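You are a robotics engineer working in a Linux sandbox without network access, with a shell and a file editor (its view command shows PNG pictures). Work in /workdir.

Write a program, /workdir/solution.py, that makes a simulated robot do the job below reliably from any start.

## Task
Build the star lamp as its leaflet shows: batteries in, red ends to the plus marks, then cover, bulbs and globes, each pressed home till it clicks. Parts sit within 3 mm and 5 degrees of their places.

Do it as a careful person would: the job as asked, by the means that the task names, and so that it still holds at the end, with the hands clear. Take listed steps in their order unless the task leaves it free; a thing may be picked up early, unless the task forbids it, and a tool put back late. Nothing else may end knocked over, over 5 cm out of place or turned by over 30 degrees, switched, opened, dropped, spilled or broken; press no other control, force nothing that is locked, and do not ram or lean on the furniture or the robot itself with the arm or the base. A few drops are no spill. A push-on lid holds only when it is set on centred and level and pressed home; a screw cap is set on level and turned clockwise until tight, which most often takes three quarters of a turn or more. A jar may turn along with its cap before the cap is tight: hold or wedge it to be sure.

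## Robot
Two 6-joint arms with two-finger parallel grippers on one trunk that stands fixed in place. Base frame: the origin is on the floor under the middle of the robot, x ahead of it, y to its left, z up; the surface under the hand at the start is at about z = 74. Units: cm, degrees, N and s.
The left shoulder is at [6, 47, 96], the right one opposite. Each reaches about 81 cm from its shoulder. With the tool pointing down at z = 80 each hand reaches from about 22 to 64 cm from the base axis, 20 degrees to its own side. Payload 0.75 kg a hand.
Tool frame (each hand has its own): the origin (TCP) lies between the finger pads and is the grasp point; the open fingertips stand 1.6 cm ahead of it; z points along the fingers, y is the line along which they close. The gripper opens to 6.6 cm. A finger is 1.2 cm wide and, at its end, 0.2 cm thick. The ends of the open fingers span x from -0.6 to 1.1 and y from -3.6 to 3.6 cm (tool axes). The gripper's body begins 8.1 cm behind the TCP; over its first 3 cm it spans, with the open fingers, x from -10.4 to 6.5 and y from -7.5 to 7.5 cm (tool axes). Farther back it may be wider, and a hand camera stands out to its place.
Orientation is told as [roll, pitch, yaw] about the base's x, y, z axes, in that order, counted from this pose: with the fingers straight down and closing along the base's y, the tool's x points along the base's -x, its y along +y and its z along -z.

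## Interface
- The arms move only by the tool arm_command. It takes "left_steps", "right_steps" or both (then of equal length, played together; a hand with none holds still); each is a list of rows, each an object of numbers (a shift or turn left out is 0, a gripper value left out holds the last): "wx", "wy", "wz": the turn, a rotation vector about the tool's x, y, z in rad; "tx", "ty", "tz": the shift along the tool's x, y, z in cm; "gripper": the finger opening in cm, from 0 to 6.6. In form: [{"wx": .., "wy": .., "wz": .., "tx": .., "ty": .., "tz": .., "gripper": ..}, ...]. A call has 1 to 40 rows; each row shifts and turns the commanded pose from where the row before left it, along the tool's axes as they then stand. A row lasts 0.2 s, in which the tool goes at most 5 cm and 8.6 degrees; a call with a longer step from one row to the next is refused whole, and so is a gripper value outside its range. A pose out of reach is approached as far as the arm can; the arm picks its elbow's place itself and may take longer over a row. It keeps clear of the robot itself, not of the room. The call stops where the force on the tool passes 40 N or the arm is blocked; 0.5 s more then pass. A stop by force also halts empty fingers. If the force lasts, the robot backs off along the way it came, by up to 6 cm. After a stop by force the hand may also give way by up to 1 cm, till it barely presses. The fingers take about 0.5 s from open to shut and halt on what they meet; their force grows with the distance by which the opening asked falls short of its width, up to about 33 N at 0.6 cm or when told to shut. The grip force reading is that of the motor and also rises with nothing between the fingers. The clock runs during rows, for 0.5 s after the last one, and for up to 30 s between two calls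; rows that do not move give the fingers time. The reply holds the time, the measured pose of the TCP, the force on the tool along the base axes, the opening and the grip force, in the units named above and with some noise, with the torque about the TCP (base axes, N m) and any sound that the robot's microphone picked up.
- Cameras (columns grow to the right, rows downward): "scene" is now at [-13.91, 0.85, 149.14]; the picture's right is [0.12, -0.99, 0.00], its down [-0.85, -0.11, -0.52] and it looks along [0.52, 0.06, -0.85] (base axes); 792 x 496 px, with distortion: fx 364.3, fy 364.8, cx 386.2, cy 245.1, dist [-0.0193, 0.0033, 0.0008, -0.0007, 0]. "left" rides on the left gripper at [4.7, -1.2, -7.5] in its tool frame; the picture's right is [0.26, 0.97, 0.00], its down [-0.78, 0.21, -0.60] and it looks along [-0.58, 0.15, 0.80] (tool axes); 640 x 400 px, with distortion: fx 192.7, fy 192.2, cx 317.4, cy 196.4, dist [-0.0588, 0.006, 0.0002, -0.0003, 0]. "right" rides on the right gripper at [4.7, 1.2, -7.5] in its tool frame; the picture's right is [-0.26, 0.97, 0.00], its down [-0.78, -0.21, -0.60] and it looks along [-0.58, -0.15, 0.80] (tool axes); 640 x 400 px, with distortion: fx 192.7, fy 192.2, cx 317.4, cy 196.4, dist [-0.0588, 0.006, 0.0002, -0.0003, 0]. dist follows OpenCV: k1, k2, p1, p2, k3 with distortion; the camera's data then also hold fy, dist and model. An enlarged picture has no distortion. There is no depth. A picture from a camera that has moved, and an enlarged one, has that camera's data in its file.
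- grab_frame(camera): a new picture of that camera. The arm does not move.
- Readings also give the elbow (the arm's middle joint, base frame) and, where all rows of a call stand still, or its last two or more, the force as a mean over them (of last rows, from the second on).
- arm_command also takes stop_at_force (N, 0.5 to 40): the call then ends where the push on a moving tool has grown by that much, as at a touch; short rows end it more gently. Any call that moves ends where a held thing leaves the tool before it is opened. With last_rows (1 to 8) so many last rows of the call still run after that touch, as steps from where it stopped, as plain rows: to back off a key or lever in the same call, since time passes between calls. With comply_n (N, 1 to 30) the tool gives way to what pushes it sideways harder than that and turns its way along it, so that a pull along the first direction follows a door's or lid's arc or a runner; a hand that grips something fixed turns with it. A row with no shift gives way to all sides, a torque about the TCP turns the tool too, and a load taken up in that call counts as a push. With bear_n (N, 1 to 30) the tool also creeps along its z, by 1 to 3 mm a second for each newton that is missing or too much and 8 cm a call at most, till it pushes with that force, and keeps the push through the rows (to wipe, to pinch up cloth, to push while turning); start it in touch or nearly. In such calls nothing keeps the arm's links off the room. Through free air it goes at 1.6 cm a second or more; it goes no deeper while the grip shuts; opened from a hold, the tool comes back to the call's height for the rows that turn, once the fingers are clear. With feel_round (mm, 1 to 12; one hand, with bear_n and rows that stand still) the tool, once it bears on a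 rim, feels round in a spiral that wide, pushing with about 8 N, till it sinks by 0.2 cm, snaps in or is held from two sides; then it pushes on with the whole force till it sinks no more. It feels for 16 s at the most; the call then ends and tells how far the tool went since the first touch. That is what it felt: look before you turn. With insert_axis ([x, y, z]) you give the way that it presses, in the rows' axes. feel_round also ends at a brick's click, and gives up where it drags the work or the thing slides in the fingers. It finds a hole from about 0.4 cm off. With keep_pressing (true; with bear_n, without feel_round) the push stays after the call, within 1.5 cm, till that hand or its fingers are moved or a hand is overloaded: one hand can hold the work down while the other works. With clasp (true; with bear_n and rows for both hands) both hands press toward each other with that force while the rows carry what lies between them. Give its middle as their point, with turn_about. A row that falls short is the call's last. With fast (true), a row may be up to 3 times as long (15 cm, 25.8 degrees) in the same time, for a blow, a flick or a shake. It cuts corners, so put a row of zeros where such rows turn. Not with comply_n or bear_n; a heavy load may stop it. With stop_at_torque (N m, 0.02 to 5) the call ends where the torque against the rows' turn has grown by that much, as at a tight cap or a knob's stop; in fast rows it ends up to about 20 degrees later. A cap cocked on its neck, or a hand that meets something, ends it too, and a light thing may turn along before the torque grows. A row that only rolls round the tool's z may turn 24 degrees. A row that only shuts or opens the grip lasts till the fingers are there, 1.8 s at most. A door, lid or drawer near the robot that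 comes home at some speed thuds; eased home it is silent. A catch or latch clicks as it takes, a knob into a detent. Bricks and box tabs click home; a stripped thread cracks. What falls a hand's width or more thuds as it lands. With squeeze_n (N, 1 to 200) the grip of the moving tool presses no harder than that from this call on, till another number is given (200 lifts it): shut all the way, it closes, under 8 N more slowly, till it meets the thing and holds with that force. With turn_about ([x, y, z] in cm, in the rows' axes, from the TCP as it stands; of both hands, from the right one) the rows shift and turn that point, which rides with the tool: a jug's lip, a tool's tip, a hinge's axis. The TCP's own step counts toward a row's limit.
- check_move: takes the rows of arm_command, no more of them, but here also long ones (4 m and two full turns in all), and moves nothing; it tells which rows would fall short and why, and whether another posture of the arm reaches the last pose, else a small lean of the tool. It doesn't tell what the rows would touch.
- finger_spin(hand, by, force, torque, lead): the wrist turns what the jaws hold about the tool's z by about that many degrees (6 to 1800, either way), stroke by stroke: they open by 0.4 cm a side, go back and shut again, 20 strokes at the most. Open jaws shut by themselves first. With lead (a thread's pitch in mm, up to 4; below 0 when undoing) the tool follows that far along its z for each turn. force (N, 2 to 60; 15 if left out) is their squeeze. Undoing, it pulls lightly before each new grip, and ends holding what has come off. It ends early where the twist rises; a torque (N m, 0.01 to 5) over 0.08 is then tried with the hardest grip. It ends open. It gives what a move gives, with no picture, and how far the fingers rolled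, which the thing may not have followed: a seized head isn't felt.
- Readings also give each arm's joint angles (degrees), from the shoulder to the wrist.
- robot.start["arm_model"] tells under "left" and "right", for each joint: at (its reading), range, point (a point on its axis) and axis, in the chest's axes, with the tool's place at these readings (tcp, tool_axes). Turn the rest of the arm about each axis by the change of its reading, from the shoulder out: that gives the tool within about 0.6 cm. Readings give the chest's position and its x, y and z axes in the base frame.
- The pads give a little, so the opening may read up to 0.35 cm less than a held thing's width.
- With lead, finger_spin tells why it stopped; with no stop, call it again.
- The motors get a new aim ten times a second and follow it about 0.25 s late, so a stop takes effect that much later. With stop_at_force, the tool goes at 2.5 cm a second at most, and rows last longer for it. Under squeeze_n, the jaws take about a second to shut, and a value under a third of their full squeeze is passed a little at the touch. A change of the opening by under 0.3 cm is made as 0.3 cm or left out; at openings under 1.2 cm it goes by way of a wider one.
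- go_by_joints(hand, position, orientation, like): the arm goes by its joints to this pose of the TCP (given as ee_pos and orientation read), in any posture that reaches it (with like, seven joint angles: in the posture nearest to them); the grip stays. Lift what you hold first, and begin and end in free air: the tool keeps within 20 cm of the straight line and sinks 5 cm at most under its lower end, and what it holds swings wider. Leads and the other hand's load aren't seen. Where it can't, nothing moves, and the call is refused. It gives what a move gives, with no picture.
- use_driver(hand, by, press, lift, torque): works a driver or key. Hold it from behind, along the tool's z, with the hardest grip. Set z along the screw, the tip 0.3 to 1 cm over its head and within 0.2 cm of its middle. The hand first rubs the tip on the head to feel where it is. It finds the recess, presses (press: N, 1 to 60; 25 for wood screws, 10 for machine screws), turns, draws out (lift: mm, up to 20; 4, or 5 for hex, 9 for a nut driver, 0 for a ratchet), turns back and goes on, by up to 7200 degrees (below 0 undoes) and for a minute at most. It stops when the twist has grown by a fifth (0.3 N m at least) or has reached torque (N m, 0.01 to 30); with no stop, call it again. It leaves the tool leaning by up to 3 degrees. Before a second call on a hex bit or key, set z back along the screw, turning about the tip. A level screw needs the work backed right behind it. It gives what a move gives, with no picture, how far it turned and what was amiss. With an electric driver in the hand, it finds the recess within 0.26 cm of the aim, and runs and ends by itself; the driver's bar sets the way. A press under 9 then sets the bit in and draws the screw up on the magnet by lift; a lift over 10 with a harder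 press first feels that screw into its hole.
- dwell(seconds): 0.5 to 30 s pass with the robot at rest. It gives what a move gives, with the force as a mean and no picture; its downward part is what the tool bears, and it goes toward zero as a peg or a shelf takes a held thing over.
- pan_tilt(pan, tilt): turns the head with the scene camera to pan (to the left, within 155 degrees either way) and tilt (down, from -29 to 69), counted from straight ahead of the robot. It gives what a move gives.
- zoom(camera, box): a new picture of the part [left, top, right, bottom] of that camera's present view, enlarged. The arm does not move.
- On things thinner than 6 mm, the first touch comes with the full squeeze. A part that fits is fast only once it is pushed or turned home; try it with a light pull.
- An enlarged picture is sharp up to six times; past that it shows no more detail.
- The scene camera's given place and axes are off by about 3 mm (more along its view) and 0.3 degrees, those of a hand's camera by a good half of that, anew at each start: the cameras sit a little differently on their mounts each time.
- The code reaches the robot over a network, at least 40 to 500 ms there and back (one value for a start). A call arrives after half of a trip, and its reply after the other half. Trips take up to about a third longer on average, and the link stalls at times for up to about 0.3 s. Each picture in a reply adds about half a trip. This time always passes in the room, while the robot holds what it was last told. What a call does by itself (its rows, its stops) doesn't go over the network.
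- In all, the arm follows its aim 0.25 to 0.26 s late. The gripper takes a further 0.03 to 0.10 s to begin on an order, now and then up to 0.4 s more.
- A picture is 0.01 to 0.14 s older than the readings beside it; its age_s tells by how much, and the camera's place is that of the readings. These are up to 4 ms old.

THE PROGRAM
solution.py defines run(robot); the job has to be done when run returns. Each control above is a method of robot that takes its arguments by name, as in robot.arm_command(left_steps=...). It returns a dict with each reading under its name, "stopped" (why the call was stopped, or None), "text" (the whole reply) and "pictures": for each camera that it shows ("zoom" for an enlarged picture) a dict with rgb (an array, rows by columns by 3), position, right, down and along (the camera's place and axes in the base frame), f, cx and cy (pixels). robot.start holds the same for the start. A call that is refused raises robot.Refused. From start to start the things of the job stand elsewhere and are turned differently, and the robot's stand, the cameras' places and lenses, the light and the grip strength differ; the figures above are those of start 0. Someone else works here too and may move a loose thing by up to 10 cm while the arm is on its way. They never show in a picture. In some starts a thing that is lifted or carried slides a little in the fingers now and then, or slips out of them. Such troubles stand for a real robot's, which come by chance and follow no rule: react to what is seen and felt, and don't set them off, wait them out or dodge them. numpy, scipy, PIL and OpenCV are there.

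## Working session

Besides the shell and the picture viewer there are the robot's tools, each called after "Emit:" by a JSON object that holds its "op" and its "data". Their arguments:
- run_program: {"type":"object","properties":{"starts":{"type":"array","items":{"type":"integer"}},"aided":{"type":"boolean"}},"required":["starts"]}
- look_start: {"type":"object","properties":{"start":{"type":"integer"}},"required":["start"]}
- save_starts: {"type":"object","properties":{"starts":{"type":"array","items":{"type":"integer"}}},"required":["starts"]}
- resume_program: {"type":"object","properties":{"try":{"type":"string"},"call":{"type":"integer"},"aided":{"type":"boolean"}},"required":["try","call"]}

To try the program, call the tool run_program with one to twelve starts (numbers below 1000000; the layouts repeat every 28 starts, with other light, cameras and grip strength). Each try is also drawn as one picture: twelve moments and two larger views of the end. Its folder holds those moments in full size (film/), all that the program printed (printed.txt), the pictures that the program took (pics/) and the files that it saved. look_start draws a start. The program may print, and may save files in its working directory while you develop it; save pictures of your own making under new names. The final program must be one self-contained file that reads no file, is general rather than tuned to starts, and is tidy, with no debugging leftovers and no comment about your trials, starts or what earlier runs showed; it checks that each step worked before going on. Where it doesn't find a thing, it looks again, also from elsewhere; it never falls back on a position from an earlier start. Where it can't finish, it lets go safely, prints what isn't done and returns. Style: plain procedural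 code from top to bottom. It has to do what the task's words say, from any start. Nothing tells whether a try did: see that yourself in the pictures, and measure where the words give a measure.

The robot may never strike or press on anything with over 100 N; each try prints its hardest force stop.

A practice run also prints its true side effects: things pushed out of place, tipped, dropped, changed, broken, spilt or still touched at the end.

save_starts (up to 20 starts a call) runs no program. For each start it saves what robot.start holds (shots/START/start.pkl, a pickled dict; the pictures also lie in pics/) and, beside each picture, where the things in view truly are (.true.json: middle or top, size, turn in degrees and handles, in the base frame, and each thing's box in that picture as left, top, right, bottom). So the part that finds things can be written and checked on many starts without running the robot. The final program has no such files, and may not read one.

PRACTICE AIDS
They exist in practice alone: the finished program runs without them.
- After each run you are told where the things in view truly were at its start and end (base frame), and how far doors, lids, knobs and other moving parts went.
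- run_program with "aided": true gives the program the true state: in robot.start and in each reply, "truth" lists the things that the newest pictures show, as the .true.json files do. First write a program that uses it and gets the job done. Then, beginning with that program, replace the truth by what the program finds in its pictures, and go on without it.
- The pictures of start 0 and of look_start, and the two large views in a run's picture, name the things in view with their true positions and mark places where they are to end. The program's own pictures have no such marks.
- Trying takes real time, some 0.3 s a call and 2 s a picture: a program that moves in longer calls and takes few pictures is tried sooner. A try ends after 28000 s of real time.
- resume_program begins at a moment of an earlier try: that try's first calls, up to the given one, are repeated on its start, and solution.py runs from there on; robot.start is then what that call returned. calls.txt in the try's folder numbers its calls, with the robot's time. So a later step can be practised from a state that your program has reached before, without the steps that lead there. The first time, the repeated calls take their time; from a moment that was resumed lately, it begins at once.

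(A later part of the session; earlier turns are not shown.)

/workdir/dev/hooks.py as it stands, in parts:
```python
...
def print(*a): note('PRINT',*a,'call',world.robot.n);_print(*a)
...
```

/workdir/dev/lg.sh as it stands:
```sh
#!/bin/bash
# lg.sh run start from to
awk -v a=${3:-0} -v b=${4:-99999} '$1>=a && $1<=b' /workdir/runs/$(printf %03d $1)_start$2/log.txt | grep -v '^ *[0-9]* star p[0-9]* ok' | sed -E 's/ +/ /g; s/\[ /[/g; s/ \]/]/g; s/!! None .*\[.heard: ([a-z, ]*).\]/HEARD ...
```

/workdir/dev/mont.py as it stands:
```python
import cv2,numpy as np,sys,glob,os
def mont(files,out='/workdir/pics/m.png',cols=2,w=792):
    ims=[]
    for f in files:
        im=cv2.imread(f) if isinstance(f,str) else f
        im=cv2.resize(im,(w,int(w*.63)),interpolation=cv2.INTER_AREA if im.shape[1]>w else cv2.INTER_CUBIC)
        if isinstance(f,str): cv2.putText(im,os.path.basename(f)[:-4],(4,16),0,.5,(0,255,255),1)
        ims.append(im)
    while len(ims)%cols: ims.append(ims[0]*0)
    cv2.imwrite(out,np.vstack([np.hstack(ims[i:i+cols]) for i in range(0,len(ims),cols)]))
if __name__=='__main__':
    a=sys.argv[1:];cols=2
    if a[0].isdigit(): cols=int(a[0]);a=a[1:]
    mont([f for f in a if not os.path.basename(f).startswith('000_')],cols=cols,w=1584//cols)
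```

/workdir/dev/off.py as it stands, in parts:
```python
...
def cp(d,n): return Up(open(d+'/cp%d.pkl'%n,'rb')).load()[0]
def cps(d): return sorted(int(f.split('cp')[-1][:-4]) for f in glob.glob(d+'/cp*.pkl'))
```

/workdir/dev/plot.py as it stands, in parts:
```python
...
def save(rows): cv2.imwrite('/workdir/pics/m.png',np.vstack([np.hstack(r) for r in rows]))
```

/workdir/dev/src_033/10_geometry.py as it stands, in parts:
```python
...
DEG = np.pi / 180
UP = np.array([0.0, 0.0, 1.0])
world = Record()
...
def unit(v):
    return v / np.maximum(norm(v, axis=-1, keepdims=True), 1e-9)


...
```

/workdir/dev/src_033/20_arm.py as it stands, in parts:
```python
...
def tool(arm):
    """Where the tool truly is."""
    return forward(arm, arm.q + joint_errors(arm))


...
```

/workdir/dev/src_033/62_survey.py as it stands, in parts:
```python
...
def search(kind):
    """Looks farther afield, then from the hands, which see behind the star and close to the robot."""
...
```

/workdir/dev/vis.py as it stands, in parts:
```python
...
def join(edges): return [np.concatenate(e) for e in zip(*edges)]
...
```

```bash
cd /workdir; cat > dev/t_desc.py <<'EOF'
exec(open('/workdir/dev/off.py').read())
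import re
def attempts(run,want,starts=()):
  for d in sorted(glob.glob('runs/%03d_start*'%run)):
    if starts and d.split('start')[1] not in starts: continue
    have=set(cps(d));k=0
    for l in open(d+'/log.txt'):
        if ' PLAN ' in l: k=0
        m=re.search(r'held p(\d+)',l)
        if m: pic=int(m[1])
        m=re.search(r'INSERT (\w+) (\w+).*call (\d+) (\w+) tilt (\d+)',l)
        if not m or m[1]!=want: continue
        n=int(m[3])+4;S=[];last=None
        while n in have:
            w=cp(d,n);a=[x for x in w['arms'] if x.side==m[4]][0];world.errors=w['errors']
            if w.get('H') is None: break
            P=tool(a)@w['P'].in_hand;kind=w['P'].kind;H=w['H']
            e=P[:3,3]+kind.lead*P[:3,2]*(kind.lead!=0)-H[:3,3]-kind.lead*UP
            r=unit(P[:2,3]-a.shoulder[:2]);t=np.array([-r[1],r[0]])*a.mirror[0]
            if a.width>w['P'].width+.2: break
            S.append([e[:2]@r,e[:2]@t,e[2],a.force[2]]);n+=1;in_hand=w['P'].in_hand;T=tool(a);reach=norm(P[:2,3]-a.shoulder[:2]);q=a.q
            if not a.held: break
        k+=1
        if S: yield Record(s=d.split('start')[1],d=d,res=m[2][0],k=k,S=np.array(S),side=m[4],tilt=int(m[5]),call=int(m[3]),reach=reach,in_hand=in_hand,T=T,H=H,pic=pic,q=q,r=r,t=t)
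if __name__=='__main__':
  for A in attempts(int(sys.argv[1]),sys.argv[2],sys.argv[3:]):
    S=A.S;i=np.nonzero(S[:,2]>1.35)[0];i=[j for j in i if j<len(S)-1];i=i[-1] if i else 0
    print(A.s,A.res,A.k,A.side[0],int(A.reach),A.tilt,'|',' '.join('%d,%d,%d/%d'%(*np.round(100*s[:3]),round(s[3])) for s in S[i:i+7] ))
EOF
python dev/t_desc.py 33 bulb 41 46 48 49 50 53 55 | awk '$3<=2'
```

```text
41 O 1 l 60 41 | -9,3,154/3 -8,0,98/3 10,9,39/4 20,6,29/7 20,5,28/8 23,2,26/11 24,2,27/15
41 O 1 l 65 44 | 4,-6,140/3 3,-9,113/3 5,-1,72/2 7,5,53/3 -4,3,15/3 -1,3,14/4 5,3,14/6
41 O 1 r 58 44 | 11,-8,182/3 -9,-14,118/3 11,0,115/3 7,1,91/3 -2,-3,49/4 -2,-2,28/4 6,0,4/4
41 O 1 r 63 44 | 3,3,140/4 6,6,101/4 9,-1,63/4 1,-1,17/4 5,-4,4/4 10,-4,-1/13 5,-1,-11/14
41 M 1 r 72 46 | -3,-16,169/5 -6,0,123/4 15,10,123/3 13,5,95/4 18,-6,94/4 19,-6,77/5 18,-6,76/5
41 M 2 r 72 46 | -3,-3,141/2 7,1,113/2 16,-1,90/3 13,-4,75/4 21,-14,71/4 22,-12,70/8 48,-12,237/-6
46 O 1 l 64 53 | 13,-3,212/3 -9,-1,116/4 18,-3,94/3 -5,-5,54/4 -8,4,7/4 -10,3,-6/12 -9,0,-12/16
46 M 1 l 57 53 | 2,-11,150/4 2,-3,106/4 -1,-2,75/4 1,-2,60/7 3,-2,60/9 11,-1,60/10 14,-3,212/-7
46 M 2 l 57 54 | -6,6,161/4 2,-1,125/5 1,-3,86/4 0,-4,57/6 0,-4,56/9 4,-3,56/10 -8,4,201/-6
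46 O 1 l 61 48 | 8,-3,151/3 -6,-3,97/4 -8,-3,52/4 -1,0,10/4 -1,1,3/5 -3,1,1/13 -5,2,-7/15
46 M 1 r 70 41 | 3,0,175/3 -7,5,118/3 2,-2,81/3 11,-6,54/3 16,-6,51/7 17,-5,50/7 -17,8,147/-5
46 O 2 r 70 41 | 9,-3,151/4 -10,-3,90/2 -2,-5,50/4 9,-4,45/6 6,-2,7/4 -12,-2,-12/11
46 M 1 l 71 43 | -11,-7,167/4 6,-3,134/3 7,6,94/4 4,4,79/5 5,3,75/5 22,-5,73/5 25,-3,72/7
46 M 2 l 70 42 | 7,-5,166/4 -4,-8,104/4 0,-5,66/5 17,-5,70/9 11,-10,195/-4
48 M 1 l 64 48 | 15,1,181/3 -16,-3,99/3 8,-7,115/4 5,-3,88/3 6,7,70/5 7,13,66/4 19,17,73/6
48 O 2 l 64 49 | 2,-13,140/4 5,-10,112/3 -6,10,66/5 1,14,19/3 1,14,18/6 2,15,18/8 0,15,16/12
48 O 1 l 57 53 | 15,-4,156/3 0,1,96/2 -7,3,72/2 -9,10,17/2 -4,10,17/5 7,8,16/7 5,10,0/14
48 M 1 l 62 51 | -9,-4,145/2 14,-6,111/4 13,-3,81/4 16,2,61/6 18,5,59/9 25,8,228/-7
48 M 2 l 62 51 | 11,4,180/3 -5,1,132/3 9,-1,85/3 12,7,60/6 13,7,59/7 17,6,58/9 16,8,213/-5
48 M 1 l 71 47 | 10,5,178/3 2,5,121/3 -12,-10,67/4 8,-5,62/5 18,-3,68/8 12,-8,214/-6
48 O 2 l 71 47 | 7,1,148/2 -7,8,93/2 -3,-1,44/4 5,-3,30/3 3,-4,10/6 -3,-4,8/10 -22,1,-10/12
48 O 1 r 60 53 | 13,11,141/4 -10,-3,93/4 1,-4,37/4 13,-4,10/7 18,-2,-10/15
49 M 1 l 59 37 | 1,-7,136/3 7,2,115/3 15,6,93/3 9,9,75/2 11,6,75/5 27,8,75/7 26,14,213/-6
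49 M 2 l 59 37 | 10,5,194/2 -7,-2,123/3 2,1,76/3 11,-3,62/7 4,-4,55/9 -7,-7,182/-6
49 M 1 l 59 53 | 2,8,151/3 11,-7,121/3 14,-10,107/3 14,-4,103/4 6,1,74/6 8,1,73/7 10,1,73/10
49 O 2 l 59 53 | 5,-6,140/4 0,-2,105/4 -2,2,63/4 -3,-3,22/4 0,-1,14/6 3,-3,13/10 4,-1,11/15
49 M 1 l 66 54 | 7,-3,189/3 -5,-9,121/4 13,6,86/3 9,4,73/6 8,4,71/6 12,6,70/8 9,2,201/-6
49 M 2 l 66 55 | -2,-1,179/2 1,-3,123/4 6,-3,90/3 8,-3,73/4 6,-1,69/7 18,5,71/8 16,1,192/-7
49 M 1 l 72 45 | 0,-3,154/2 -8,5,121/3 0,5,87/4 18,-1,95/5 21,-2,94/5 25,-1,93/6 15,-10,218/-5
49 M 2 l 72 45 | 11,8,142/3 5,-3,119/2 -4,-3,75/4 7,-9,63/6 16,-14,64/8 -6,-12,163/-6
49 M 1 r 60 55 | -1,-2,170/5 1,0,133/5 9,4,102/5 10,5,70/4 9,0,56/7 16,-1,57/8 27,-1,59/8
49 O 2 r 60 54 | 9,-2,151/3 0,2,105/3 -6,-1,61/4 0,0,22/4 0,-2,8/6 3,-4,-4/13
49 M 1 r 69 44 | 7,-2,148/4 -5,-5,87/5 1,-19,65/7 5,-19,64/8 7,-20,63/10 0,-13,197/-7
49 M 2 r 69 45 | 20,-3,149/3 5,5,119/3 -2,-2,76/4 7,-1,76/7 20,-1,75/7 6,-17,189/-7
50 O 1 l 57 53 | 2,-8,135/4 10,-2,98/2 -4,-2,42/3 7,-3,5/5 5,-1,4/15 -1,-1,-4/21
50 O 1 l 62 54 | -9,9,165/3 8,4,132/4 2,-12,99/3 -5,-13,64/4 0,0,26/3 -2,-1,11/4 -1,-2,12/5
50 M 1 l 63 54 | -8,5,151/4 -23,8,94/3 5,0,96/2 2,1,60/4 11,2,61/8 22,-6,224/-6
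50 M 2 l 63 54 | 15,-6,150/3 0,-4,94/3 3,0,75/3 11,-2,57/6 15,0,60/6 16,0,59/8 15,-4,233/-6
50 M 1 r 67 45 | -5,-6,144/2 7,-16,114/3 5,-12,67/3 8,-2,53/6 9,-2,53/8 18,-2,233/-6
50 O 2 r 67 44 | 2,0,136/3 -5,4,78/3 -4,-2,27/4 6,-2,0/7 -2,-5,-1/12 -7,-4,-2/12 -13,0,-12/16
50 M 1 l 71 46 | 1,8,146/3 6,-8,107/3 3,-10,77/4 17,-7,85/5 30,-2,86/7 14,-6,215/-4
50 M 2 l 71 46 | 21,-4,277/-6 -23,11,128/2 7,-1,119/3 0,-8,71/4 15,-11,70/6 17,-11,70/7 22,-23,255/-5
53 M 1 l 63 50 | 7,0,186/4 -7,-9,125/4 -6,-13,92/4 6,-6,64/6 15,-9,67/8 16,-9,66/9 13,-9,202/-6
53 M 2 l 63 51 | -5,0,179/3 -8,-7,122/4 6,-9,90/5 9,-11,65/3 8,-9,63/6 17,-7,62/7 24,-15,217/-7
53 M 1 l 67 51 | 5,8,185/3 9,1,120/3 1,-4,70/4 4,-6,61/4 9,-5,61/6 15,-6,61/6 2,1,214/-7
53 O 2 l 67 51 | 13,-1,150/3 6,0,119/4 -7,5,59/5 -6,-1,28/3 -3,-7,12/4 -4,0,2/5 -6,-1,-6/12
53 M 1 l 70 44 | 11,-10,186/4 -5,-11,111/3 -2,1,70/4 7,2,65/7 24,-6,62/8 1,-2,143/-6
53 M 2 l 70 48 | -8,9,152/-7 -6,-2,131/-2 14,-8,119/3 20,-4,110/3 17,-5,99/2 18,0,84/4 15,4,75/5
53 O 1 r 61 53 | 11,0,185/4 8,-2,130/3 -13,9,64/5 -5,-2,20/5 4,-4,1/7 3,-2,-4/14 -1,0,-13/16
53 M 1 r 70 39 | -4,2,135/4 3,-15,109/2 5,-18,65/4 10,-19,65/7 21,-20,63/9 5,-8,192/-6
53 M 2 r 70 40 | -11,-14,182/4 -16,8,109/2 4,6,106/4 15,-9,76/6 19,-10,76/7 24,-7,75/8 11,-19,181/-4
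55 M 1 l 59 48 | 3,3,159/3 -9,-3,127/3 4,-4,94/2 3,-3,68/4 3,-3,67/6 9,-2,66/9 8,-26,235/-6
55 M 2 l 59 48 | -16,6,164/4 -20,-6,127/4 -1,-4,104/3 10,-3,81/4 10,-2,69/8 10,-1,68/8 10,-1,67/9
55 O 1 l 66 34 | 2,10,144/3 3,-17,88/2 1,-4,55/3 14,-9,7/3 0,-8,-10/10 -6,-11,-9/14 -9,-12,-20/16
55 O 1 l 64 50 | 14,10,146/2 -5,-1,117/1 -8,-8,66/4 -4,-9,11/4 4,-7,8/4 3,-7,5/13 0,-4,-4/15
55 O 1 r 63 43 | -4,-22,140/4 3,-2,102/4 4,-3,65/4 -6,-3,17/3 -2,-1,6/6 -1,-2,-2/10 -8,0,-17/13
55 M 1 r 73 43 | 0,-1,155/4 28,10,114/4 8,-5,63/-5 25,-5,61/8 32,-6,62/8 31,-3,143/-6
55 M 2 r 72 51 | 2,4,141/0 17,13,123/4 11,4,111/4 -3,0,78/3 25,5,93/4 19,12,76/4 17,12,76/7
55 O 1 r 72 46 | 9,7,178/3 -4,-13,115/3 0,-4,114/4 -6,-1,55/5 -5,-5,9/4 -9,-4,0/10 -25,1,-12/13
```

```bash
cd /workdir; python dev/t_desc.py 32 bulb | cut -c1-130
```

```text
30 O 1 l 63 49 | 12,-4,161/-1 3,0,129/3 8,2,95/3 6,9,62/4 7,6,22/4 7,5,13/5 9,4,13/6
30 O 1 r 56 50 | 5,0,139/4 15,-3,103/4 5,3,73/4 3,2,56/5 6,-1,24/4 9,0,8/3 12,2,2/15
30 O 1 l 67 44 | 4,-2,143/3 -3,-2,104/3 -7,4,63/4 4,3,34/4 4,3,16/2 3,4,13/3 5,3,3/5
30 O 1 r 61 45 | 10,4,171/4 7,3,131/3 3,2,97/3 4,-2,56/4 2,-9,14/4 8,-7,-15/4 12,-9,-21/14
30 O 1 r 70 45 | 0,2,141/3 1,6,108/3 4,-6,92/4 20,0,84/4 7,-9,59/2 7,-2,39/3 17,-8,40/3
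31 O 1 l 63 50 | -11,0,139/4 -6,-5,83/4 -1,-2,67/6 4,-2,26/4 12,-2,10/6 14,0,10/6 13,1,8/14
31 M 1 r 60 46 | 15,14,170/4 -14,-19,112/2 -4,-4,110/4 5,10,55/2 8,1,38/4 13,0,36/7 22,0,40/10
31 O 2 r 60 45 | 3,-3,137/2 2,-8,99/3 -1,0,31/2 -9,-7,-20/4 -7,-5,-23/12 -6,-7,-31/16
31 O 1 l 56 53 | -1,4,160/3 -8,7,134/3 1,-3,86/4 7,-5,61/5 11,-5,40/5 10,-4,12/4 14,-5,8/8
31 R 1 l 61 45 | 3,-1,193/3 -7,0,121/3 5,-2,80/4 4,-16,45/5 8,-20,40/8 12,-20,40/10 6,-19,-10/11
31 M 1 r 70 39 | -9,-7,153/3 -4,-1,115/3 16,1,114/4 19,9,83/3 9,-4,73/4 -1,-13,59/5 27,-19,70/5
31 M 2 r 69 40 | 3,-10,142/3 8,-2,125/3 10,-2,114/2 -2,-3,102/3 0,-5,81/2 9,0,78/3 23,-7,75/7
31 M 3 r 70 39 | 14,-1,189/3 13,22,127/3 12,26,82/4 23,23,79/5 31,20,78/8 21,20,184/-6
31 M 4 r 70 40 | -26,-27,173/3 -33,-12,114/4 -14,-6,100/3 -10,-14,63/4 4,-18,57/7 11,-19,57/10 24,-5,204/-6
31 M 5 r 70 41 | 17,13,214/-4 -21,31,135/-6 5,11,130/2 -8,10,96/-5 -4,-1,64/5 7,-4,64/6 22,-6,63/9
31 M 6 r 70 41 | 11,4,174/3 9,-20,104/4 16,-18,109/3 31,-4,88/3 25,0,52/3 37,3,51/4 57,-3,52/6
31 O 7 r 70 38 | 0,-11,159/2 -8,3,114/3 -1,-11,74/3 5,-13,53/4 12,-10,29/3 10,-9,17/4 10,-9,14/3
33 O 1 l 65 38 | 0,-1,140/4 2,-4,100/4 1,-6,58/3 7,-10,23/3 9,-7,8/6 6,-2,7/10 -4,-7,-7/14
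33 O 1 l 71 54 | 1,0,137/2 -1,10,90/5 2,-5,55/5 5,-2,15/4 10,-3,13/6 10,-4,10/9 12,-1,9/13
33 O 1 l 70 50 | 9,-3,155/2 4,-2,115/3 -4,-5,62/5 4,-9,14/5 13,-6,8/6 11,-7,7/10 6,-10,-1/13
33 M 1 r 59 45 | -5,-1,138/3 24,-3,93/2 22,0,71/6 22,-1,70/8 24,-1,69/10 1,-5,146/-6
33 O 2 r 59 44 | 15,2,152/3 4,7,115/2 -3,-5,67/4 2,-2,15/4 6,-6,0/6 5,-2,-7/13 3,-2,-19/17
33 O 1 r 68 44 | 2,6,170/3 1,4,131/3 7,-1,102/3 -5,-12,57/4 7,-5,23/4 8,-2,1/5 6,-2,-4/10
35 M 1 l 63 45 | -16,-1,174/-5 -10,8,131/3 0,-9,104/4 13,1,64/4 20,-2,69/8 22,-2,68/11 19,-3,191/-6
35 O 2 l 63 44 | -1,5,162/3 5,4,124/3 11,-1,99/3 10,-3,77/3 0,-5,47/4 9,0,23/4 11,-2,21/4
35 O 1 l 68 44 | 2,1,135/3 -11,3,78/4 3,-2,50/4 3,-5,17/4 7,-6,16/6 13,-1,13/7 2,-2,12/11
35 O 1 l 70 51 | 6,-5,143/3 2,-3,114/4 4,1,84/4 1,3,49/4 10,1,37/6 13,2,35/6 13,2,35/9
35 O 1 r 61 53 | -8,-5,160/4 -7,-2,113/4 2,8,70/4 6,3,42/5 8,2,13/3 8,0,8/5 8,3,2/13
35 M 1 r 70 45 | -16,-13,147/3 -2,-13,134/4 -6,1,106/3 13,13,74/4 26,13,78/6 27,14,79/7 47,12,255/-5
35 O 2 r 70 42 | -1,-3,136/4 4,-6,98/3 6,-6,59/4 -9,-2,10/3 6,-3,7/6 1,-5,4/11 -16,-3,-4/13
44 O 1 l 67 50 | 5,-3,169/4 6,6,135/3 9,3,109/4 12,0,87/3 2,-3,55/4 2,-3,19/4 5,-3,18/4
44 R 1 l 70 43 | 2,10,141/3 -5,5,73/3 1,-10,36/4 -1,-11,5/5 -17,-11,0/10 -29,-10,-9/13 -40,-8,-22/15
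44 M 1 l 74 50 | 4,-1,183/2 -5,-8,122/3 4,-1,87/4 8,-4,71/4 13,-8,66/6 16,-11,65/8 4,-10,211/-6
44 O 2 l 74 50 | 6,3,191/3 -12,5,121/3 -9,-2,80/3 3,-7,36/6 7,-8,19/4 7,-8,18/6 19,-8,17/7
44 M 1 r 59 44 | 13,12,166/2 5,0,123/2 1,-1,89/3 6,1,46/2 10,-3,44/5 9,-1,42/8 -14,-17,198/-6
44 O 2 r 59 44 | 20,-1,181/3 -4,-4,120/2 3,-1,91/4 3,-1,65/2 -6,-3,32/3 4,-2,16/3 4,-3,11/3
44 O 1 r 68 46 | 6,5,179/3 -6,9,115/3 0,-5,76/4 8,-5,41/4 12,-10,31/5 13,-10,30/7 18,-10,31/8
45 O 1 l 62 44 | -8,-4,138/4 -8,-4,76/3 3,-1,33/4 6,-4,8/6 8,-5,0/13 7,-4,-6/13
45 O 1 l 67 47 | 9,12,145/3 4,10,109/3 7,5,89/2 16,4,66/3 5,-6,36/3 12,-5,12/4 15,-2,7/6
45 O 1 r 61 37 | 3,7,148/4 0,-8,117/4 -3,-10,81/3 -2,-9,56/4 -2,-6,19/4 0,-3,11/3 1,-3,9/4
45 O 1 r 56 39 | 10,0,185/4 -2,1,133/2 -8,-5,74/3 -6,-4,30/4 -1,-3,-3/4 5,-5,-29/14
45 O 1 r 69 40 | -11,2,184/4 4,1,128/3 7,-6,88/3 -8,-6,19/4 6,-4,7/5 1,-17,-3/10 -40,-7,-74/12
```

```bash
cd /workdir; sed -i 's/i=np.nonzero(S\[:,2\]>1.35)/i=np.nonzero(S[:,2]>1.45)/; s/S\[i:i+7\]/S[i+1:i+10]/' dev/t_desc.py; python dev/t_desc.py 33 globe | awk '$2!="O" || $3>1 || $5>=68' | cut -c1-150; echo; python dev/t_desc.py 32 globe | awk '$2!="O" || $3>1 || $5>=68' | cut -c1-150
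```

```text
41 R 1 l 64 29 | 8,6,134/1 -4,-3,85/3 0,0,63/1 4,4,39/3 10,6,16/4 7,2,11/2 10,2,7/4 8,2,3/11 -5,4,4/11
41 O 1 r 68 34 | 5,-8,119/3 10,3,96/3 4,-1,69/4 6,2,38/3 5,0,-1/5 -10,2,-6/10 -18,2,-9/13 -34,7,-19/15
46 O 1 r 70 41 | -5,1,144/4 1,5,105/4 9,3,68/4 0,1,26/4 6,-2,3/4 -6,-5,-3/12 -16,-1,-8/13 -45,4,-30/16
46 O 1 l 70 35 | -11,-2,71/2 -3,-5,21/2 -2,-5,11/5 0,-5,11/6 19,-7,13/5 5,-7,11/10 -4,-7,9/13 -20,-3,-1/15
48 M 1 r 69 36 | -2,-6,127/3 -1,-6,111/4 0,-6,81/4 15,-10,74/7 20,-11,74/8 13,-1,422/-5
48 M 2 r 69 36 | 7,-9,139/2 9,-10,110/3 1,-9,80/4 11,-10,80/8 16,-2,418/-5
48 R 3 r 69 35 | 25,-3,110/4 30,-1,112/2 46,1,102/2 38,5,92/-3 39,6,95/-4 40,6,87/1 53,11,78/7 49,10,78/5
49 O 1 r 69 34 | -14,-3,114/2 4,1,118/3 -1,-9,76/2 6,-5,36/2 -3,-6,18/3 -4,-8,6/3 -8,-7,-4/10 -27,-4,-14/12
50 R 1 l 57 6 | 16,-2,129/3 11,0,94/4 6,4,74/3 -5,5,34/2 -4,7,8/5 0,9,8/12 -5,8,8/13 -7,8,8/16 -4,7,8/4
50 M 1 l 62 42 | -1,-4,135/3 15,8,93/5 21,7,93/7 23,5,95/8 28,10,407/-5
50 O 2 l 62 42 | -6,4,111/2 3,-3,66/3 -2,-3,10/4 5,-2,6/5 4,-2,6/11 2,-2,5/16 -3,-3,-2/17
50 R 1 r 64 28 | 10,-2,133/2 7,2,125/4 1,3,107/3 -13,-2,73/2 -10,3,49/2 -6,-2,11/2 -6,-3,2/2 -13,-1,-4/10 -17,1,-5/13
50 O 1 l 68 35 | -1,-4,117/3 -3,-7,67/4 -4,-9,13/2 7,-11,11/5 10,-12,7/9 -9,-11,6/13 -21,-11,-4/12
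51 R 1 l 59 5 | -4,4,84/0 -7,-3,27/-2 -2,-2,2/11 -7,-2,2/11 -8,-2,4/11 -21,-3,1/12 -18,-3,1/6
51 O 1 r 70 41 | 10,-9,119/3 7,-7,94/4 10,0,67/4 0,-1,22/4 10,1,6/6 5,-1,2/13 -3,1,-1/14 -13,1,-11/17
51 M 1 l 68 36 | -19,-8,108/2 -1,2,119/-1 3,-8,87/6 9,-10,86/7 18,-17,81/8 15,-8,390/-6
51 O 2 l 68 34 | -7,-1,120/2 -6,-12,78/4 -8,-20,23/3 1,-18,9/5 -13,-22,8/10 -16,-21,7/14 -26,-14,-3/14
52 M 1 r 70 36 | -1,-17,126/3 13,-8,118/6 9,5,399/-6
52 M 2 r 70 37 | 16,4,135/3 18,1,116/5 15,0,116/4 6,-11,96/6 5,-12,95/3 14,-16,95/6 35,7,472/-4
52 R 3 r 70 37 | 3,13,132/2 20,10,131/3 28,3,117/2 22,8,109/5 27,10,109/4 44,7,106/8 42,23,430/-6
53 M 1 r 69 36 | 9,3,111/1 6,4,94/2 8,4,94/5 13,7,96/6 8,10,390/-6
53 M 2 r 70 36 | -16,-4,110/2 4,3,129/0 13,-1,94/6 15,-1,94/5 32,-4,91/7 29,-12,376/-7
53 M 3 r 70 36 | 15,10,145/3 14,11,113/4 12,9,91/5 22,6,92/5 37,-1,88/6 23,11,399/-6
53 O 4 r 69 34 | -12,-11,141/3 -14,-8,89/3 -3,-10,71/4 -6,-12,37/3 -3,-13,5/4 -11,-11,-4/12 -26,-13,-11/13
54 O 1 l 69 35 | -3,2,139/4 2,-4,91/4 -5,-2,43/4 5,-3,17/5 6,-4,17/6 8,-4,18/7 1,-5,13/12 -17,-4,12/12 -24,2,0/17
55 M 1 r 69 35 | 7,-3,113/3 7,-7,95/4 7,-9,92/8 7,-10,91/8 4,15,391/-6
55 M 2 r 69 37 | -20,2,114/2 -10,4,123/0 12,8,104/4 11,3,101/5 26,-9,100/7 20,-14,407/-6
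55 M 3 r 69 36 | 13,13,105/4 30,11,101/8 36,30,375/-6
55 O 4 r 69 35 | -14,-18,108/3 -12,-17,76/3 -13,-13,15/4 -2,-12,11/6 4,-12,6/8 -6,-13,6/12 -16,-7,-5/14
60 M 1 r 57 18 | -8,-10,125/2 -8,5,121/-2 14,-6,82/5 22,-16,75/8 21,-14,392/-6
60 O 2 r 57 18 | -1,-17,143/0 -6,-7,106/3 7,-3,82/2 1,-6,34/2 3,-5,29/2 7,-4,14/6 6,-5,11/5 8,-7,8/6 6,-6,3/11
60 M 1 r 66 30 | 3,-1,125/4 -5,-3,106/1 -5,-3,102/2 3,-14,77/4 8,-16,77/6 15,-16,76/7 1,-16,404/-6
60 M 2 r 66 29 | 4,-6,131/1 -4,-1,96/3 -3,-5,88/4 -2,-5,88/5 -1,-6,87/6 -22,7,382/-6
60 M 3 r 67 29 | 14,5,112/3 19,4,97/9 21,5,97/11 23,21,392/-5
60 O 4 r 66 28 | -22,-10,135/2 -22,-14,78/3 -19,-17,29/4 -18,-20,5/5 -19,-18,2/12 -28,-20,-9/12
75 O 1 r 69 40 | -1,-13,117/3 0,-3,84/3 4,-1,54/2 -4,-5,14/4 -1,-6,5/4 -13,-6,-6/10 -15,-9,-9/12 -31,-6,-15/15
75 M 1 l 68 35 | -3,5,137/3 6,7,105/3 8,6,100/6 11,4,100/9 9,9,408/-5
75 M 2 l 68 35 | -11,2,91/3 -2,-12,79/6 1,-16,78/5 9,-19,77/8 2,0,403/-6
75 R 3 l 68 35 | 8,7,100/3 15,5,96/7 29,4,94/7 17,11,387/-6
75 M 1 l 68 47 | -16,-19,307/-5
75 M 2 l 68 45 | -62,14,173/-2
75 M 3 l 68 47 | -17,16,205/2
75 M 4 l 68 46 | -57,-13,203/-6
75 M 5 l 68 46 | -24,-11,206/-5
75 M 6 l 68 46 | -51,13,201/-5

30 O 1 r 69 33 | 4,-6,119/3 -4,-6,82/4 -7,-4,36/4 0,-5,4/4 -22,-4,-7/11 -26,0,-8/13 -49,5,-19/14 -70,4,-66/6
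31 R 1 l 61 23 | -9,-1,106/2 -6,-1,67/4 -6,-10,13/3 -6,-14,1/2 -10,-15,-16/13 -13,-16,-16/15 -15,-14,-16/14 -13,-16,-13/5
31 O 1 r 69 36 | -3,-3,136/3 16,2,100/3 17,-2,77/2 11,0,34/4 17,-3,34/4 29,-18,20/6 27,-14,24/-4 29,-13,20/4 2,-13,3/12
33 O 1 l 70 41 | -6,-8,108/4 -2,-8,63/4 0,-9,20/4 8,-8,11/5 12,-10,10/6 6,-11,8/12 0,-10,10/14 -10,-8,1/16
33 O 1 r 68 34 | -3,-2,125/4 -15,-8,60/3 -7,-7,20/4 -1,-3,17/6 3,-7,16/8 -5,-7,11/11 -24,-3,12/12 -27,-2,-2/14
35 R 1 r 60 17 | -15,-1,110/1 5,-8,120/-3 7,10,91/0 2,10,56/1 12,5,33/4 11,-3,7/3 3,-1,4/11 -3,3,2/13 -16,12,-5/16
35 O 1 l 68 42 | -1,-6,114/3 3,-1,70/3 3,-4,27/3 3,-8,14/4 14,-1,15/2 17,-5,11/8 11,-6,12/13 1,-5,4/13
35 O 1 r 69 35 | -7,11,138/4 -1,5,135/3 -11,0,75/4 5,-3,39/4 6,-6,9/5 -8,-3,10/12 -15,-1,5/13 -34,1,1/17
44 O 1 l 70 41 | 0,-5,120/3 3,-1,76/4 -4,-11,28/4 -6,-9,6/6 -13,-11,1/9 -26,-12,-4/12 -41,-7,-11/16
45 O 1 r 69 35 | -5,0,119/2 6,0,73/2 -1,-6,32/3 3,-5,19/3 10,-4,19/5 15,-5,18/7 1,-6,14/12 -32,4,-16/13
```

```bash
cd /workdir; grep -c "pop" runs/033_start*/log.txt | tr '\n' ' '; echo; dev/lg.sh 33 75 1380 2100 130 | grep -vE "^ *[0-9]+ (parts|fit|lined|held)" | head -70; dev/lg.sh 33 48 1040 2100 130 | grep -vE "^ *[0-9]+ (parts|fit|lined)" | tail -22
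```

```text
runs/033_start41/log.txt:0 runs/033_start46/log.txt:0 runs/033_start48/log.txt:1 runs/033_start49/log.txt:0 runs/033_start50/log.txt:0 runs/033_start51/log.txt:0 runs/033_start52/log.txt:1 runs/033_start53/log.txt:0 runs/033_start54/log.txt:0 runs/033_start55/log.txt:0 runs/033_start60/log.txt:0 runs/033_start75/log.txt:1 
 1403 down3 [.11 -.02 1. -.2 -0. .17] [-12.1, 7.0, 9.0] 3.0
 1405 INSERT globe MISS [8. 0.] [0. 0.] call 709 left tilt 35
 1424 down4 [-.03 -.19 .77 -.42 .25 -.02] [-7.6, 2.5, 7.6] 3.0
 1426 INSERT globe MISS [8. 0.] [0. 0.] call 722 left tilt 35
 1443 !! ['heard: pop']
 1443 down3 [.25 -.12 .94 -.36 -.2 .18] [-14.3, 7.0, 7.2] 2.98
 1446 !! ['heard: snap']
 1446 INSERT globe RESTS [8. 0.] [.16 0.] call 736 left tilt 35
 1468 down4 [.5 -.36 .18] [3.8, -3.0, 6.9] 2.96
 1469 lean 12 [.3 -.34 .03] [4.0, -3.3, 16.6] 2.87
 1470 lean 17 [.12 -.23 -.03] [10.4, -7.4, 20.1] 2.87
 1472 lean 22 [-.22 -.03 -.24] [7.5, -5.5, 21.8] 2.89
 1474 lean 27 [-1.52 .81 -3.43] [-4.4, 1.5, 15.3] 2.85
 1476 lean 3 [-.74 .27 -3.34] [-16.0, 9.7, 1.7] 2.83
 1478 POKE globe 0 False call 749 left tilt 25
 1478 PRINT Setback: the globe does not click home. call 765
 1511 PLAN globe [60.34 10.13 79.02] left call 791 cost inf pitch -60 tilt 19 open 4.2
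 1511 PRINT Setback: no hand can take a globe. call 791
 1540 PLAN globe [59.99 10.56 79.01] left stop call 815 cost 4.7 pitch -48 tilt 32 open 4.2
 1550 PRINT Setback: the globe is not where it was. call 817
 1586 PLAN globe [60.29 10.11 79.01] left call 842 cost 13.5 pitch 48 tilt 32 open 4.6
 1592 PRINT Setback: the globe is not where it was. call 844
 1695 PLAN globe [91.7 30.25 75.4] left call 887 cost inf pitch -60 tilt 19 open 4.2
 1695 PRINT Setback: no hand can take a globe. call 887
 1724 PLAN globe [60.28 10.1 78.99] left call 911 cost inf pitch -60 tilt 19 open 4.2
 1724 PRINT Setback: no hand can take a globe. call 911
 1755 PLAN globe [60.25 10. 78.99] left call 935 cost inf pitch -60 tilt 19 open 4.2
 1755 PRINT Setback: no hand can take a globe. call 935
 1784 PLAN globe [60.25 10.09 78.98] left call 959 cost 15.5 pitch 48 tilt 32 open 4.6
 1804 grasp left off [-.04 -0. -.17 .13 .08 -.04] width 3.06 of 3.2 ff 32.6
 1814 star p312 FAIL 29 .46 [.04 .04 -.03] [.06 -.04 -.02] -> [54.92 9.04 77.38 -.01 .01 -4.6] cpu .4
 1829 down2 [.13 -.15 2.2 -.5 -.17 .04] [-1.5, .7, 11.7] 3.04
 1831 INSERT globe MISS [8. 0.] [0. 0.] call 972 left tilt 47
 1860 down3 [.17 -.05 1.66 -.14 -.45 .29] [1.4, .4, 22.4] 2.89
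 1863 INSERT globe MISS [8. 0.] [0. 0.] call 984 left tilt 45
 1891 down2 [.35 -.16 1.99 -.57 -.71 .18] [7.7, -5.1, 23.9] 2.89
 1893 INSERT globe MISS [8. 0.] [.16 0.] call 1004 left tilt 47
 1924 down2 [-.03 -.08 2.02 -.34 -.31 .28] [-10.6, 4.8, 16.7] 2.89
 1926 INSERT globe MISS [8. 0.] [-.16 0.] call 1023 left tilt 46
 1947 down2 [.17 -.3 2.01 -.29 -.28 .18] [-14.1, 4.7, 17.6] 2.89
 1949 INSERT globe MISS [8. 0.] [.05 -.15] call 1044 left tilt 46
 1973 down1 [.15 .06 2.03 -.45 -.25 -.05] [-8.9, 5.7, 16.7] 2.89
 1975 INSERT globe MISS [8. 0.] [.05 .15] call 1059 left tilt 46
 1975 PRINT Setback: the globe does not go in. call 1076
 2012 LAID globe [30.03 -.04 75.87]
 2012 PLAN globe [30.03 -.04 75.87] left call 1095 cost .9 pitch 30 tilt 30 open 5.2
 2030 grasp left off [-.06 .16 -.21 .08 .19 -.21] width 3.84 of 3.2 ff 33.2
 2030 PRINT Setback: the fingers did not get hold. call 1105
 2042 PLAN globe [30.25 -.25 75.36] right stop call 1116 cost 3.3 pitch -54 tilt 27 open 5.2
 2055 PRINT Setback: the globe is not where it was. call 1118
 2068 PRINT Not done: 1 x globe. call 1122
 1043 down3 [.02 .13 .8 .35 .08 -.09] [-1.1, .6, 7.5] 2.85
 1045 INSERT globe MISS [8. 0.] [0. 0.] call 552 right tilt 36
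 1045 held p112 [.75 .03 .64] [.14 .03 .01 .08 0. .31] 2.85 
 1071 !! ['heard: pop']
 1072 !! ['heard: snap']
 1074 down9 [.38 .14 .77 .45 -.11 -.44] [-.8, .2, 8.7] 2.85
 1077 INSERT globe RESTS [8. 0.] [.16 0.] call 565 right tilt 35
 1093 star p115 FAIL 16 .76 [.13 .22 0.] [.02 -.01 -.69] -> [50.3 -1.38 77.63 0. .02 -1.13] cpu .3
 1093 star p116 FAIL 22 .61 [.04 .27 0.] [.09 0. -.77] -> [50.3 -1.38 77.63 0. .02 -1.13] cpu .3
 1093 POKE globe 0 False call 588 right tilt 35
 1093 PRINT Setback: the star is not where it was. call 592
 1127 down2 [.32 .49 .32] [7.1, 4.5, 8.3] .48
 1128 !! ['heard: snap']
 1128 lean 12 [.04 .26 .11] [17.5, 12.9, 15.3] .51
 1129 lean 3 [.08 .27 .12] [-16.2, -13.4, 7.1] .45
 1132 POKE globe 0 True call 602 right tilt 35
 1139 PRINT The lamp is built: every part has clicked home. call 616
```

```bash
cd /workdir; dev/lg.sh 33 75 1478 2100 130 | grep -E "fit|held" | awk '{a[$3]=$0} END{for(k in a) print a[k]}' | sort -n | cut -c1-110; ls runs/033_start75/o*.png | tail -14 | tr '\n' ' '; ls runs/033_start75/p*.png | tail -1; ls runs/033_start52/p*.png | tail -1
```

```text
 1511 fit p174 globe 24 .77 [.18 .39 0. 0. -.01 -6.56]
 1540 fit p195 globe 25 .83 [-.16 .84 -0. 0. -.02 .78]
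 1550 fit p196 globe 44 .41 [.01 -.03 -.07 -0. -0. -0.]
 1586 fit p217 globe 21 .68 [0. .02 -0. 0. -.01 -2.19]
 1592 fit p218 globe 54 .58 [-.3 .43 -.05 0. -0. 0.]
 1624 fit p239 globe 18 .60 [.18 .43 0. 0. -.01 -7.66]
 1636 fit p240 cover 21 .20 [-.04 .1 0. .01 .01 .11]
 1650 fit p241 globe 2 .11 [.01 .27 -0. .01 0. 1.88]
 1675 fit p243 globe 6 .33 [.19 -.11 0. -0. 0. 6.06]
 1695 fit p245 globe 13 .50 [.08 -.24 0. .01 0. -4.69]
 1724 fit p266 globe 22 .71 [-.02 .03 -0. 0. -0. -1.18]
 1755 fit p287 globe 20 .61 [.14 .35 -0. -.01 -0. .76]
 1784 fit p308 globe 22 .71 [.26 .38 0. .01 -.01 -7.43]
 1791 fit p309 globe 57 .61 [-.28 .41 -.07 -0. 0. -0.]
 1806 held p310 [.12 -.01 1.33] [-.02 -.01 .01 -.03 .01 .02] 3.06 
 1814 held p311 [.12 -.01 1.35] [-.02 -.01 .02 .03 .01 .18] 3.06 
 1831 held p314 [.11 -0. 1.34] [-.02 -0. .01 -.04 .01 .2] 3.04 
 1863 held p317 [.44 0. 1.22] [.3 0. -.11 .08 -0. .31] 2.89 
 1893 held p320 [.44 .01 1.21] [.31 .01 -.12 .11 -.01 .4] 2.89 
 1926 held p323 [.45 .01 1.2] [.31 .01 -.13 .09 -0. .38] 2.89 
 1949 held p326 [.45 0. 1.19] [.31 0. -.14 .08 -0. .42] 2.89 
 2016 fit p336 globe 60 .75 [.1 .17 -.45 -0. 0. -0.]
 2055 fit p344 globe 63 .58 [-.17 .08 .14 0. 0. 0.]
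runs/033_start75/o245.png runs/033_start75/o266.png runs/033_start75/o287.png runs/033_start75/o308.png runs/033_start75/o309.png runs/033_start75/o310.png runs/033_start75/o311.png runs/033_start75/o314.png runs/033_start75/o317.png runs/033_start75/o320.png runs/033_start75/o323.png runs/033_start75/o326.png runs/033_start75/o336.png runs/033_start75/o344.png runs/033_start75/p344.png
runs/033_start52/p316.png
```

```bash
cd /workdir/runs/033_start75; python ../../dev/mont.py 3 o196.png o218.png o309.png o310.png o336.png o344.png p156.png p338.png o195.png
```

```text
(no output)
```

View /workdir/pics/m.png

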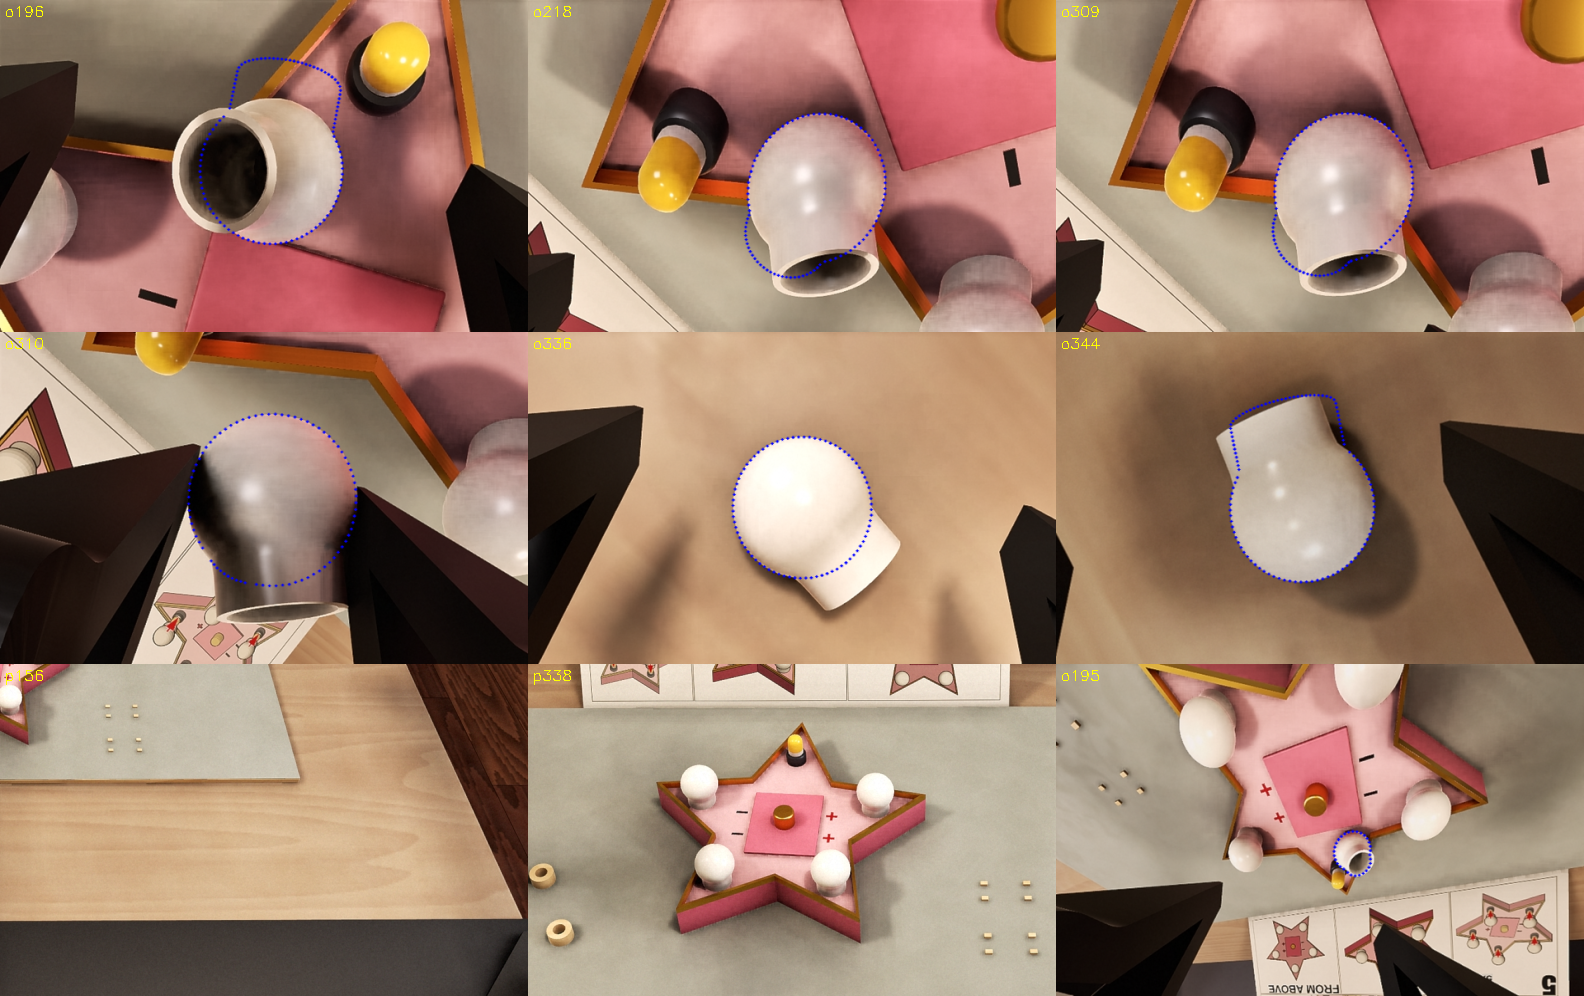

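```bash
cd /workdir; cat > /tmp/t.py <<'EOF'
import glob,re,numpy as np
for d in sorted(glob.glob('/workdir/runs/03[23]_start*')):
    H=[];out=[]
    for l in open(d+'/log.txt'):
        if ' PLAN ' in l: H=[];k=l.split()[2]
        if 'INSERT' in l: H=None
        m=re.search(r'held p(\d+) \[(.*?)\] \[(.*?)\]',l)
        if m and H is not None:
            H.append(np.array(m[3].split(),float))
            if len(H)==1 and np.linalg.norm(H[0][:3])>.3: out.append((k[:2],'first',int(m[1]),H[0][:3].tolist()))
            if len(H)==2 and np.linalg.norm((H[1]-H[0])[:3])>.13: out.append((k[:2],int(m[1]),(H[1]-H[0])[:3].round(2).tolist()))
    print(d[-11:],out if '033' in d else len(out))
EOF
python /tmp/t.py
cat > /tmp/t2.py <<'EOF'
exec(open('/workdir/dev/t_desc.py').read().split("if __name__")[0])
import pickle
for want in('globe','bulb'):
    R=[]
    for run in(32,33):
        for A in attempts(run,want):
            if A.res=='M': continue
            S=A.S;j=np.nonzero((S[:,2]<.45)&(S[:,3]<=6))[0]
            if not len(j): continue
            e=S[j[:2],:2].mean(0);w=np.r_[e[0]*A.r+e[1]*A.t,0];g=1 if A.side=='left' else -1
            Y=A.T[:3,1];F=np.cross(Y,UP);F=unit(F)*np.sign(F@A.T[:3,2] if A.tilt>8 else F@A.T[:3,0]*-1)
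            R.append([e[0],e[1],w@F,g*(w@Y),g*A.in_hand[1,3],A.reach,A.tilt,g,A.k,run,int(A.s),A.q[3]*g/DEG,A.q[5]*g/DEG,F[:2]@A.r,F[:2]@A.t])
    R=np.array(R);np.save('/tmp/%s.npy'%want,R);print(want,len(R));N='rad tan fw y yin reach tilt side k run start q4 q6 Fr Ft'.split()
    print('mean',R[:,:5].mean(0),'sd',R[:,:5].std(0))
    for g in(1,-1): print(' side',g,R[R[:,7]==g,:5].mean(0),R[R[:,7]==g,:5].std(0))
    for lo,hi in((0,60),(60,66),(66,80)):
        m=(R[:,5]>=lo)&(R[:,5]<hi);print(' reach',lo,m.sum(),R[m,:5].mean(0),R[m,:5].std(0))
    C=np.corrcoef(R.T)
    for i in range(4): print('  ',N[i],{N[j]:round(float(C[i,j]),2) for j in range(4,15) if abs(C[i,j])>.2})
EOF
python /tmp/t2.py
```

```text
032_start30 2
032_start31 2
032_start32 1
032_start33 2
032_start35 3
032_start44 4
032_start45 4
032_start47 0
033_start41 []
033_start46 [('gl', 'first', 140, [0.42, 0.03, 0.24])]
033_start48 []
033_start49 []
033_start50 [('bu', 'first', 83, [-0.37, 0.03, -0.08])]
033_start51 []
033_start52 [('gl', 138, [-0.15, 0.04, 0.03])]
033_start53 []
033_start54 []
033_start55 []
033_start60 [('bu', 'first', 45, [-0.39, -0.01, -0.21])]
033_start75 []
globe 86
mean [-0.01 -0.03  0.01  0.02 -0.02] sd [0.06 0.06 0.06 0.06 0.03]
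 side 1 [-0.   -0.02  0.01  0.02 -0.  ] [0.06 0.06 0.06 0.06 0.03]
 side -1 [-0.01 -0.03  0.01  0.02 -0.03] [0.07 0.05 0.06 0.06 0.02]
 reach 0 30 [-0.02 -0.01  0.   -0.01 -0.02] [0.05 0.05 0.06 0.05 0.02]
 reach 60 29 [ 0.   -0.01  0.01  0.02 -0.02] [0.06 0.05 0.05 0.06 0.03]
 reach 66 27 [-0.01 -0.06  0.01  0.06 -0.02] [0.08 0.05 0.06 0.07 0.03]
   rad {'k': -0.27}
   tan {'reach': -0.37, 'tilt': -0.34, 'k': -0.45, 'q4': 0.32, 'q6': 0.34, 'Fr': -0.3, 'Ft': 0.26}
   fw {}
   y {'reach': 0.46, 'tilt': 0.37, 'k': 0.48, 'q4': -0.24, 'q6': -0.33, 'Fr': 0.4}
bulb 90
mean [ 0.02 -0.03  0.02  0.02 -0.01] sd [0.06 0.05 0.06 0.06 0.03]
 side 1 [ 0.02 -0.03  0.02  0.01 -0.01] [0.06 0.06 0.06 0.07 0.03]
 side -1 [ 0.01 -0.04  0.03  0.03 -0.02] [0.05 0.02 0.05 0.03 0.03]
 reach 0 21 [ 0.01 -0.02  0.01  0.   -0.01] [0.06 0.04 0.04 0.06 0.02]
 reach 60 31 [ 0.02 -0.03  0.02  0.   -0.01] [0.06 0.06 0.06 0.06 0.03]
 reach 66 38 [ 0.02 -0.05  0.03  0.04 -0.01] [0.06 0.04 0.06 0.04 0.03]
   rad {'yin': 0.25, 'k': -0.31, 'run': -0.41, 'start': -0.4}
   tan {'yin': -0.42, 'reach': -0.26, 'k': -0.22, 'Fr': -0.27}
   fw {'k': -0.27, 'run': -0.41, 'start': -0.34, 'q4': -0.29, 'q6': -0.2, 'Ft': -0.3}
   y {'yin': 0.32, 'reach': 0.34, 'tilt': -0.27, 'Fr': 0.43}
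```

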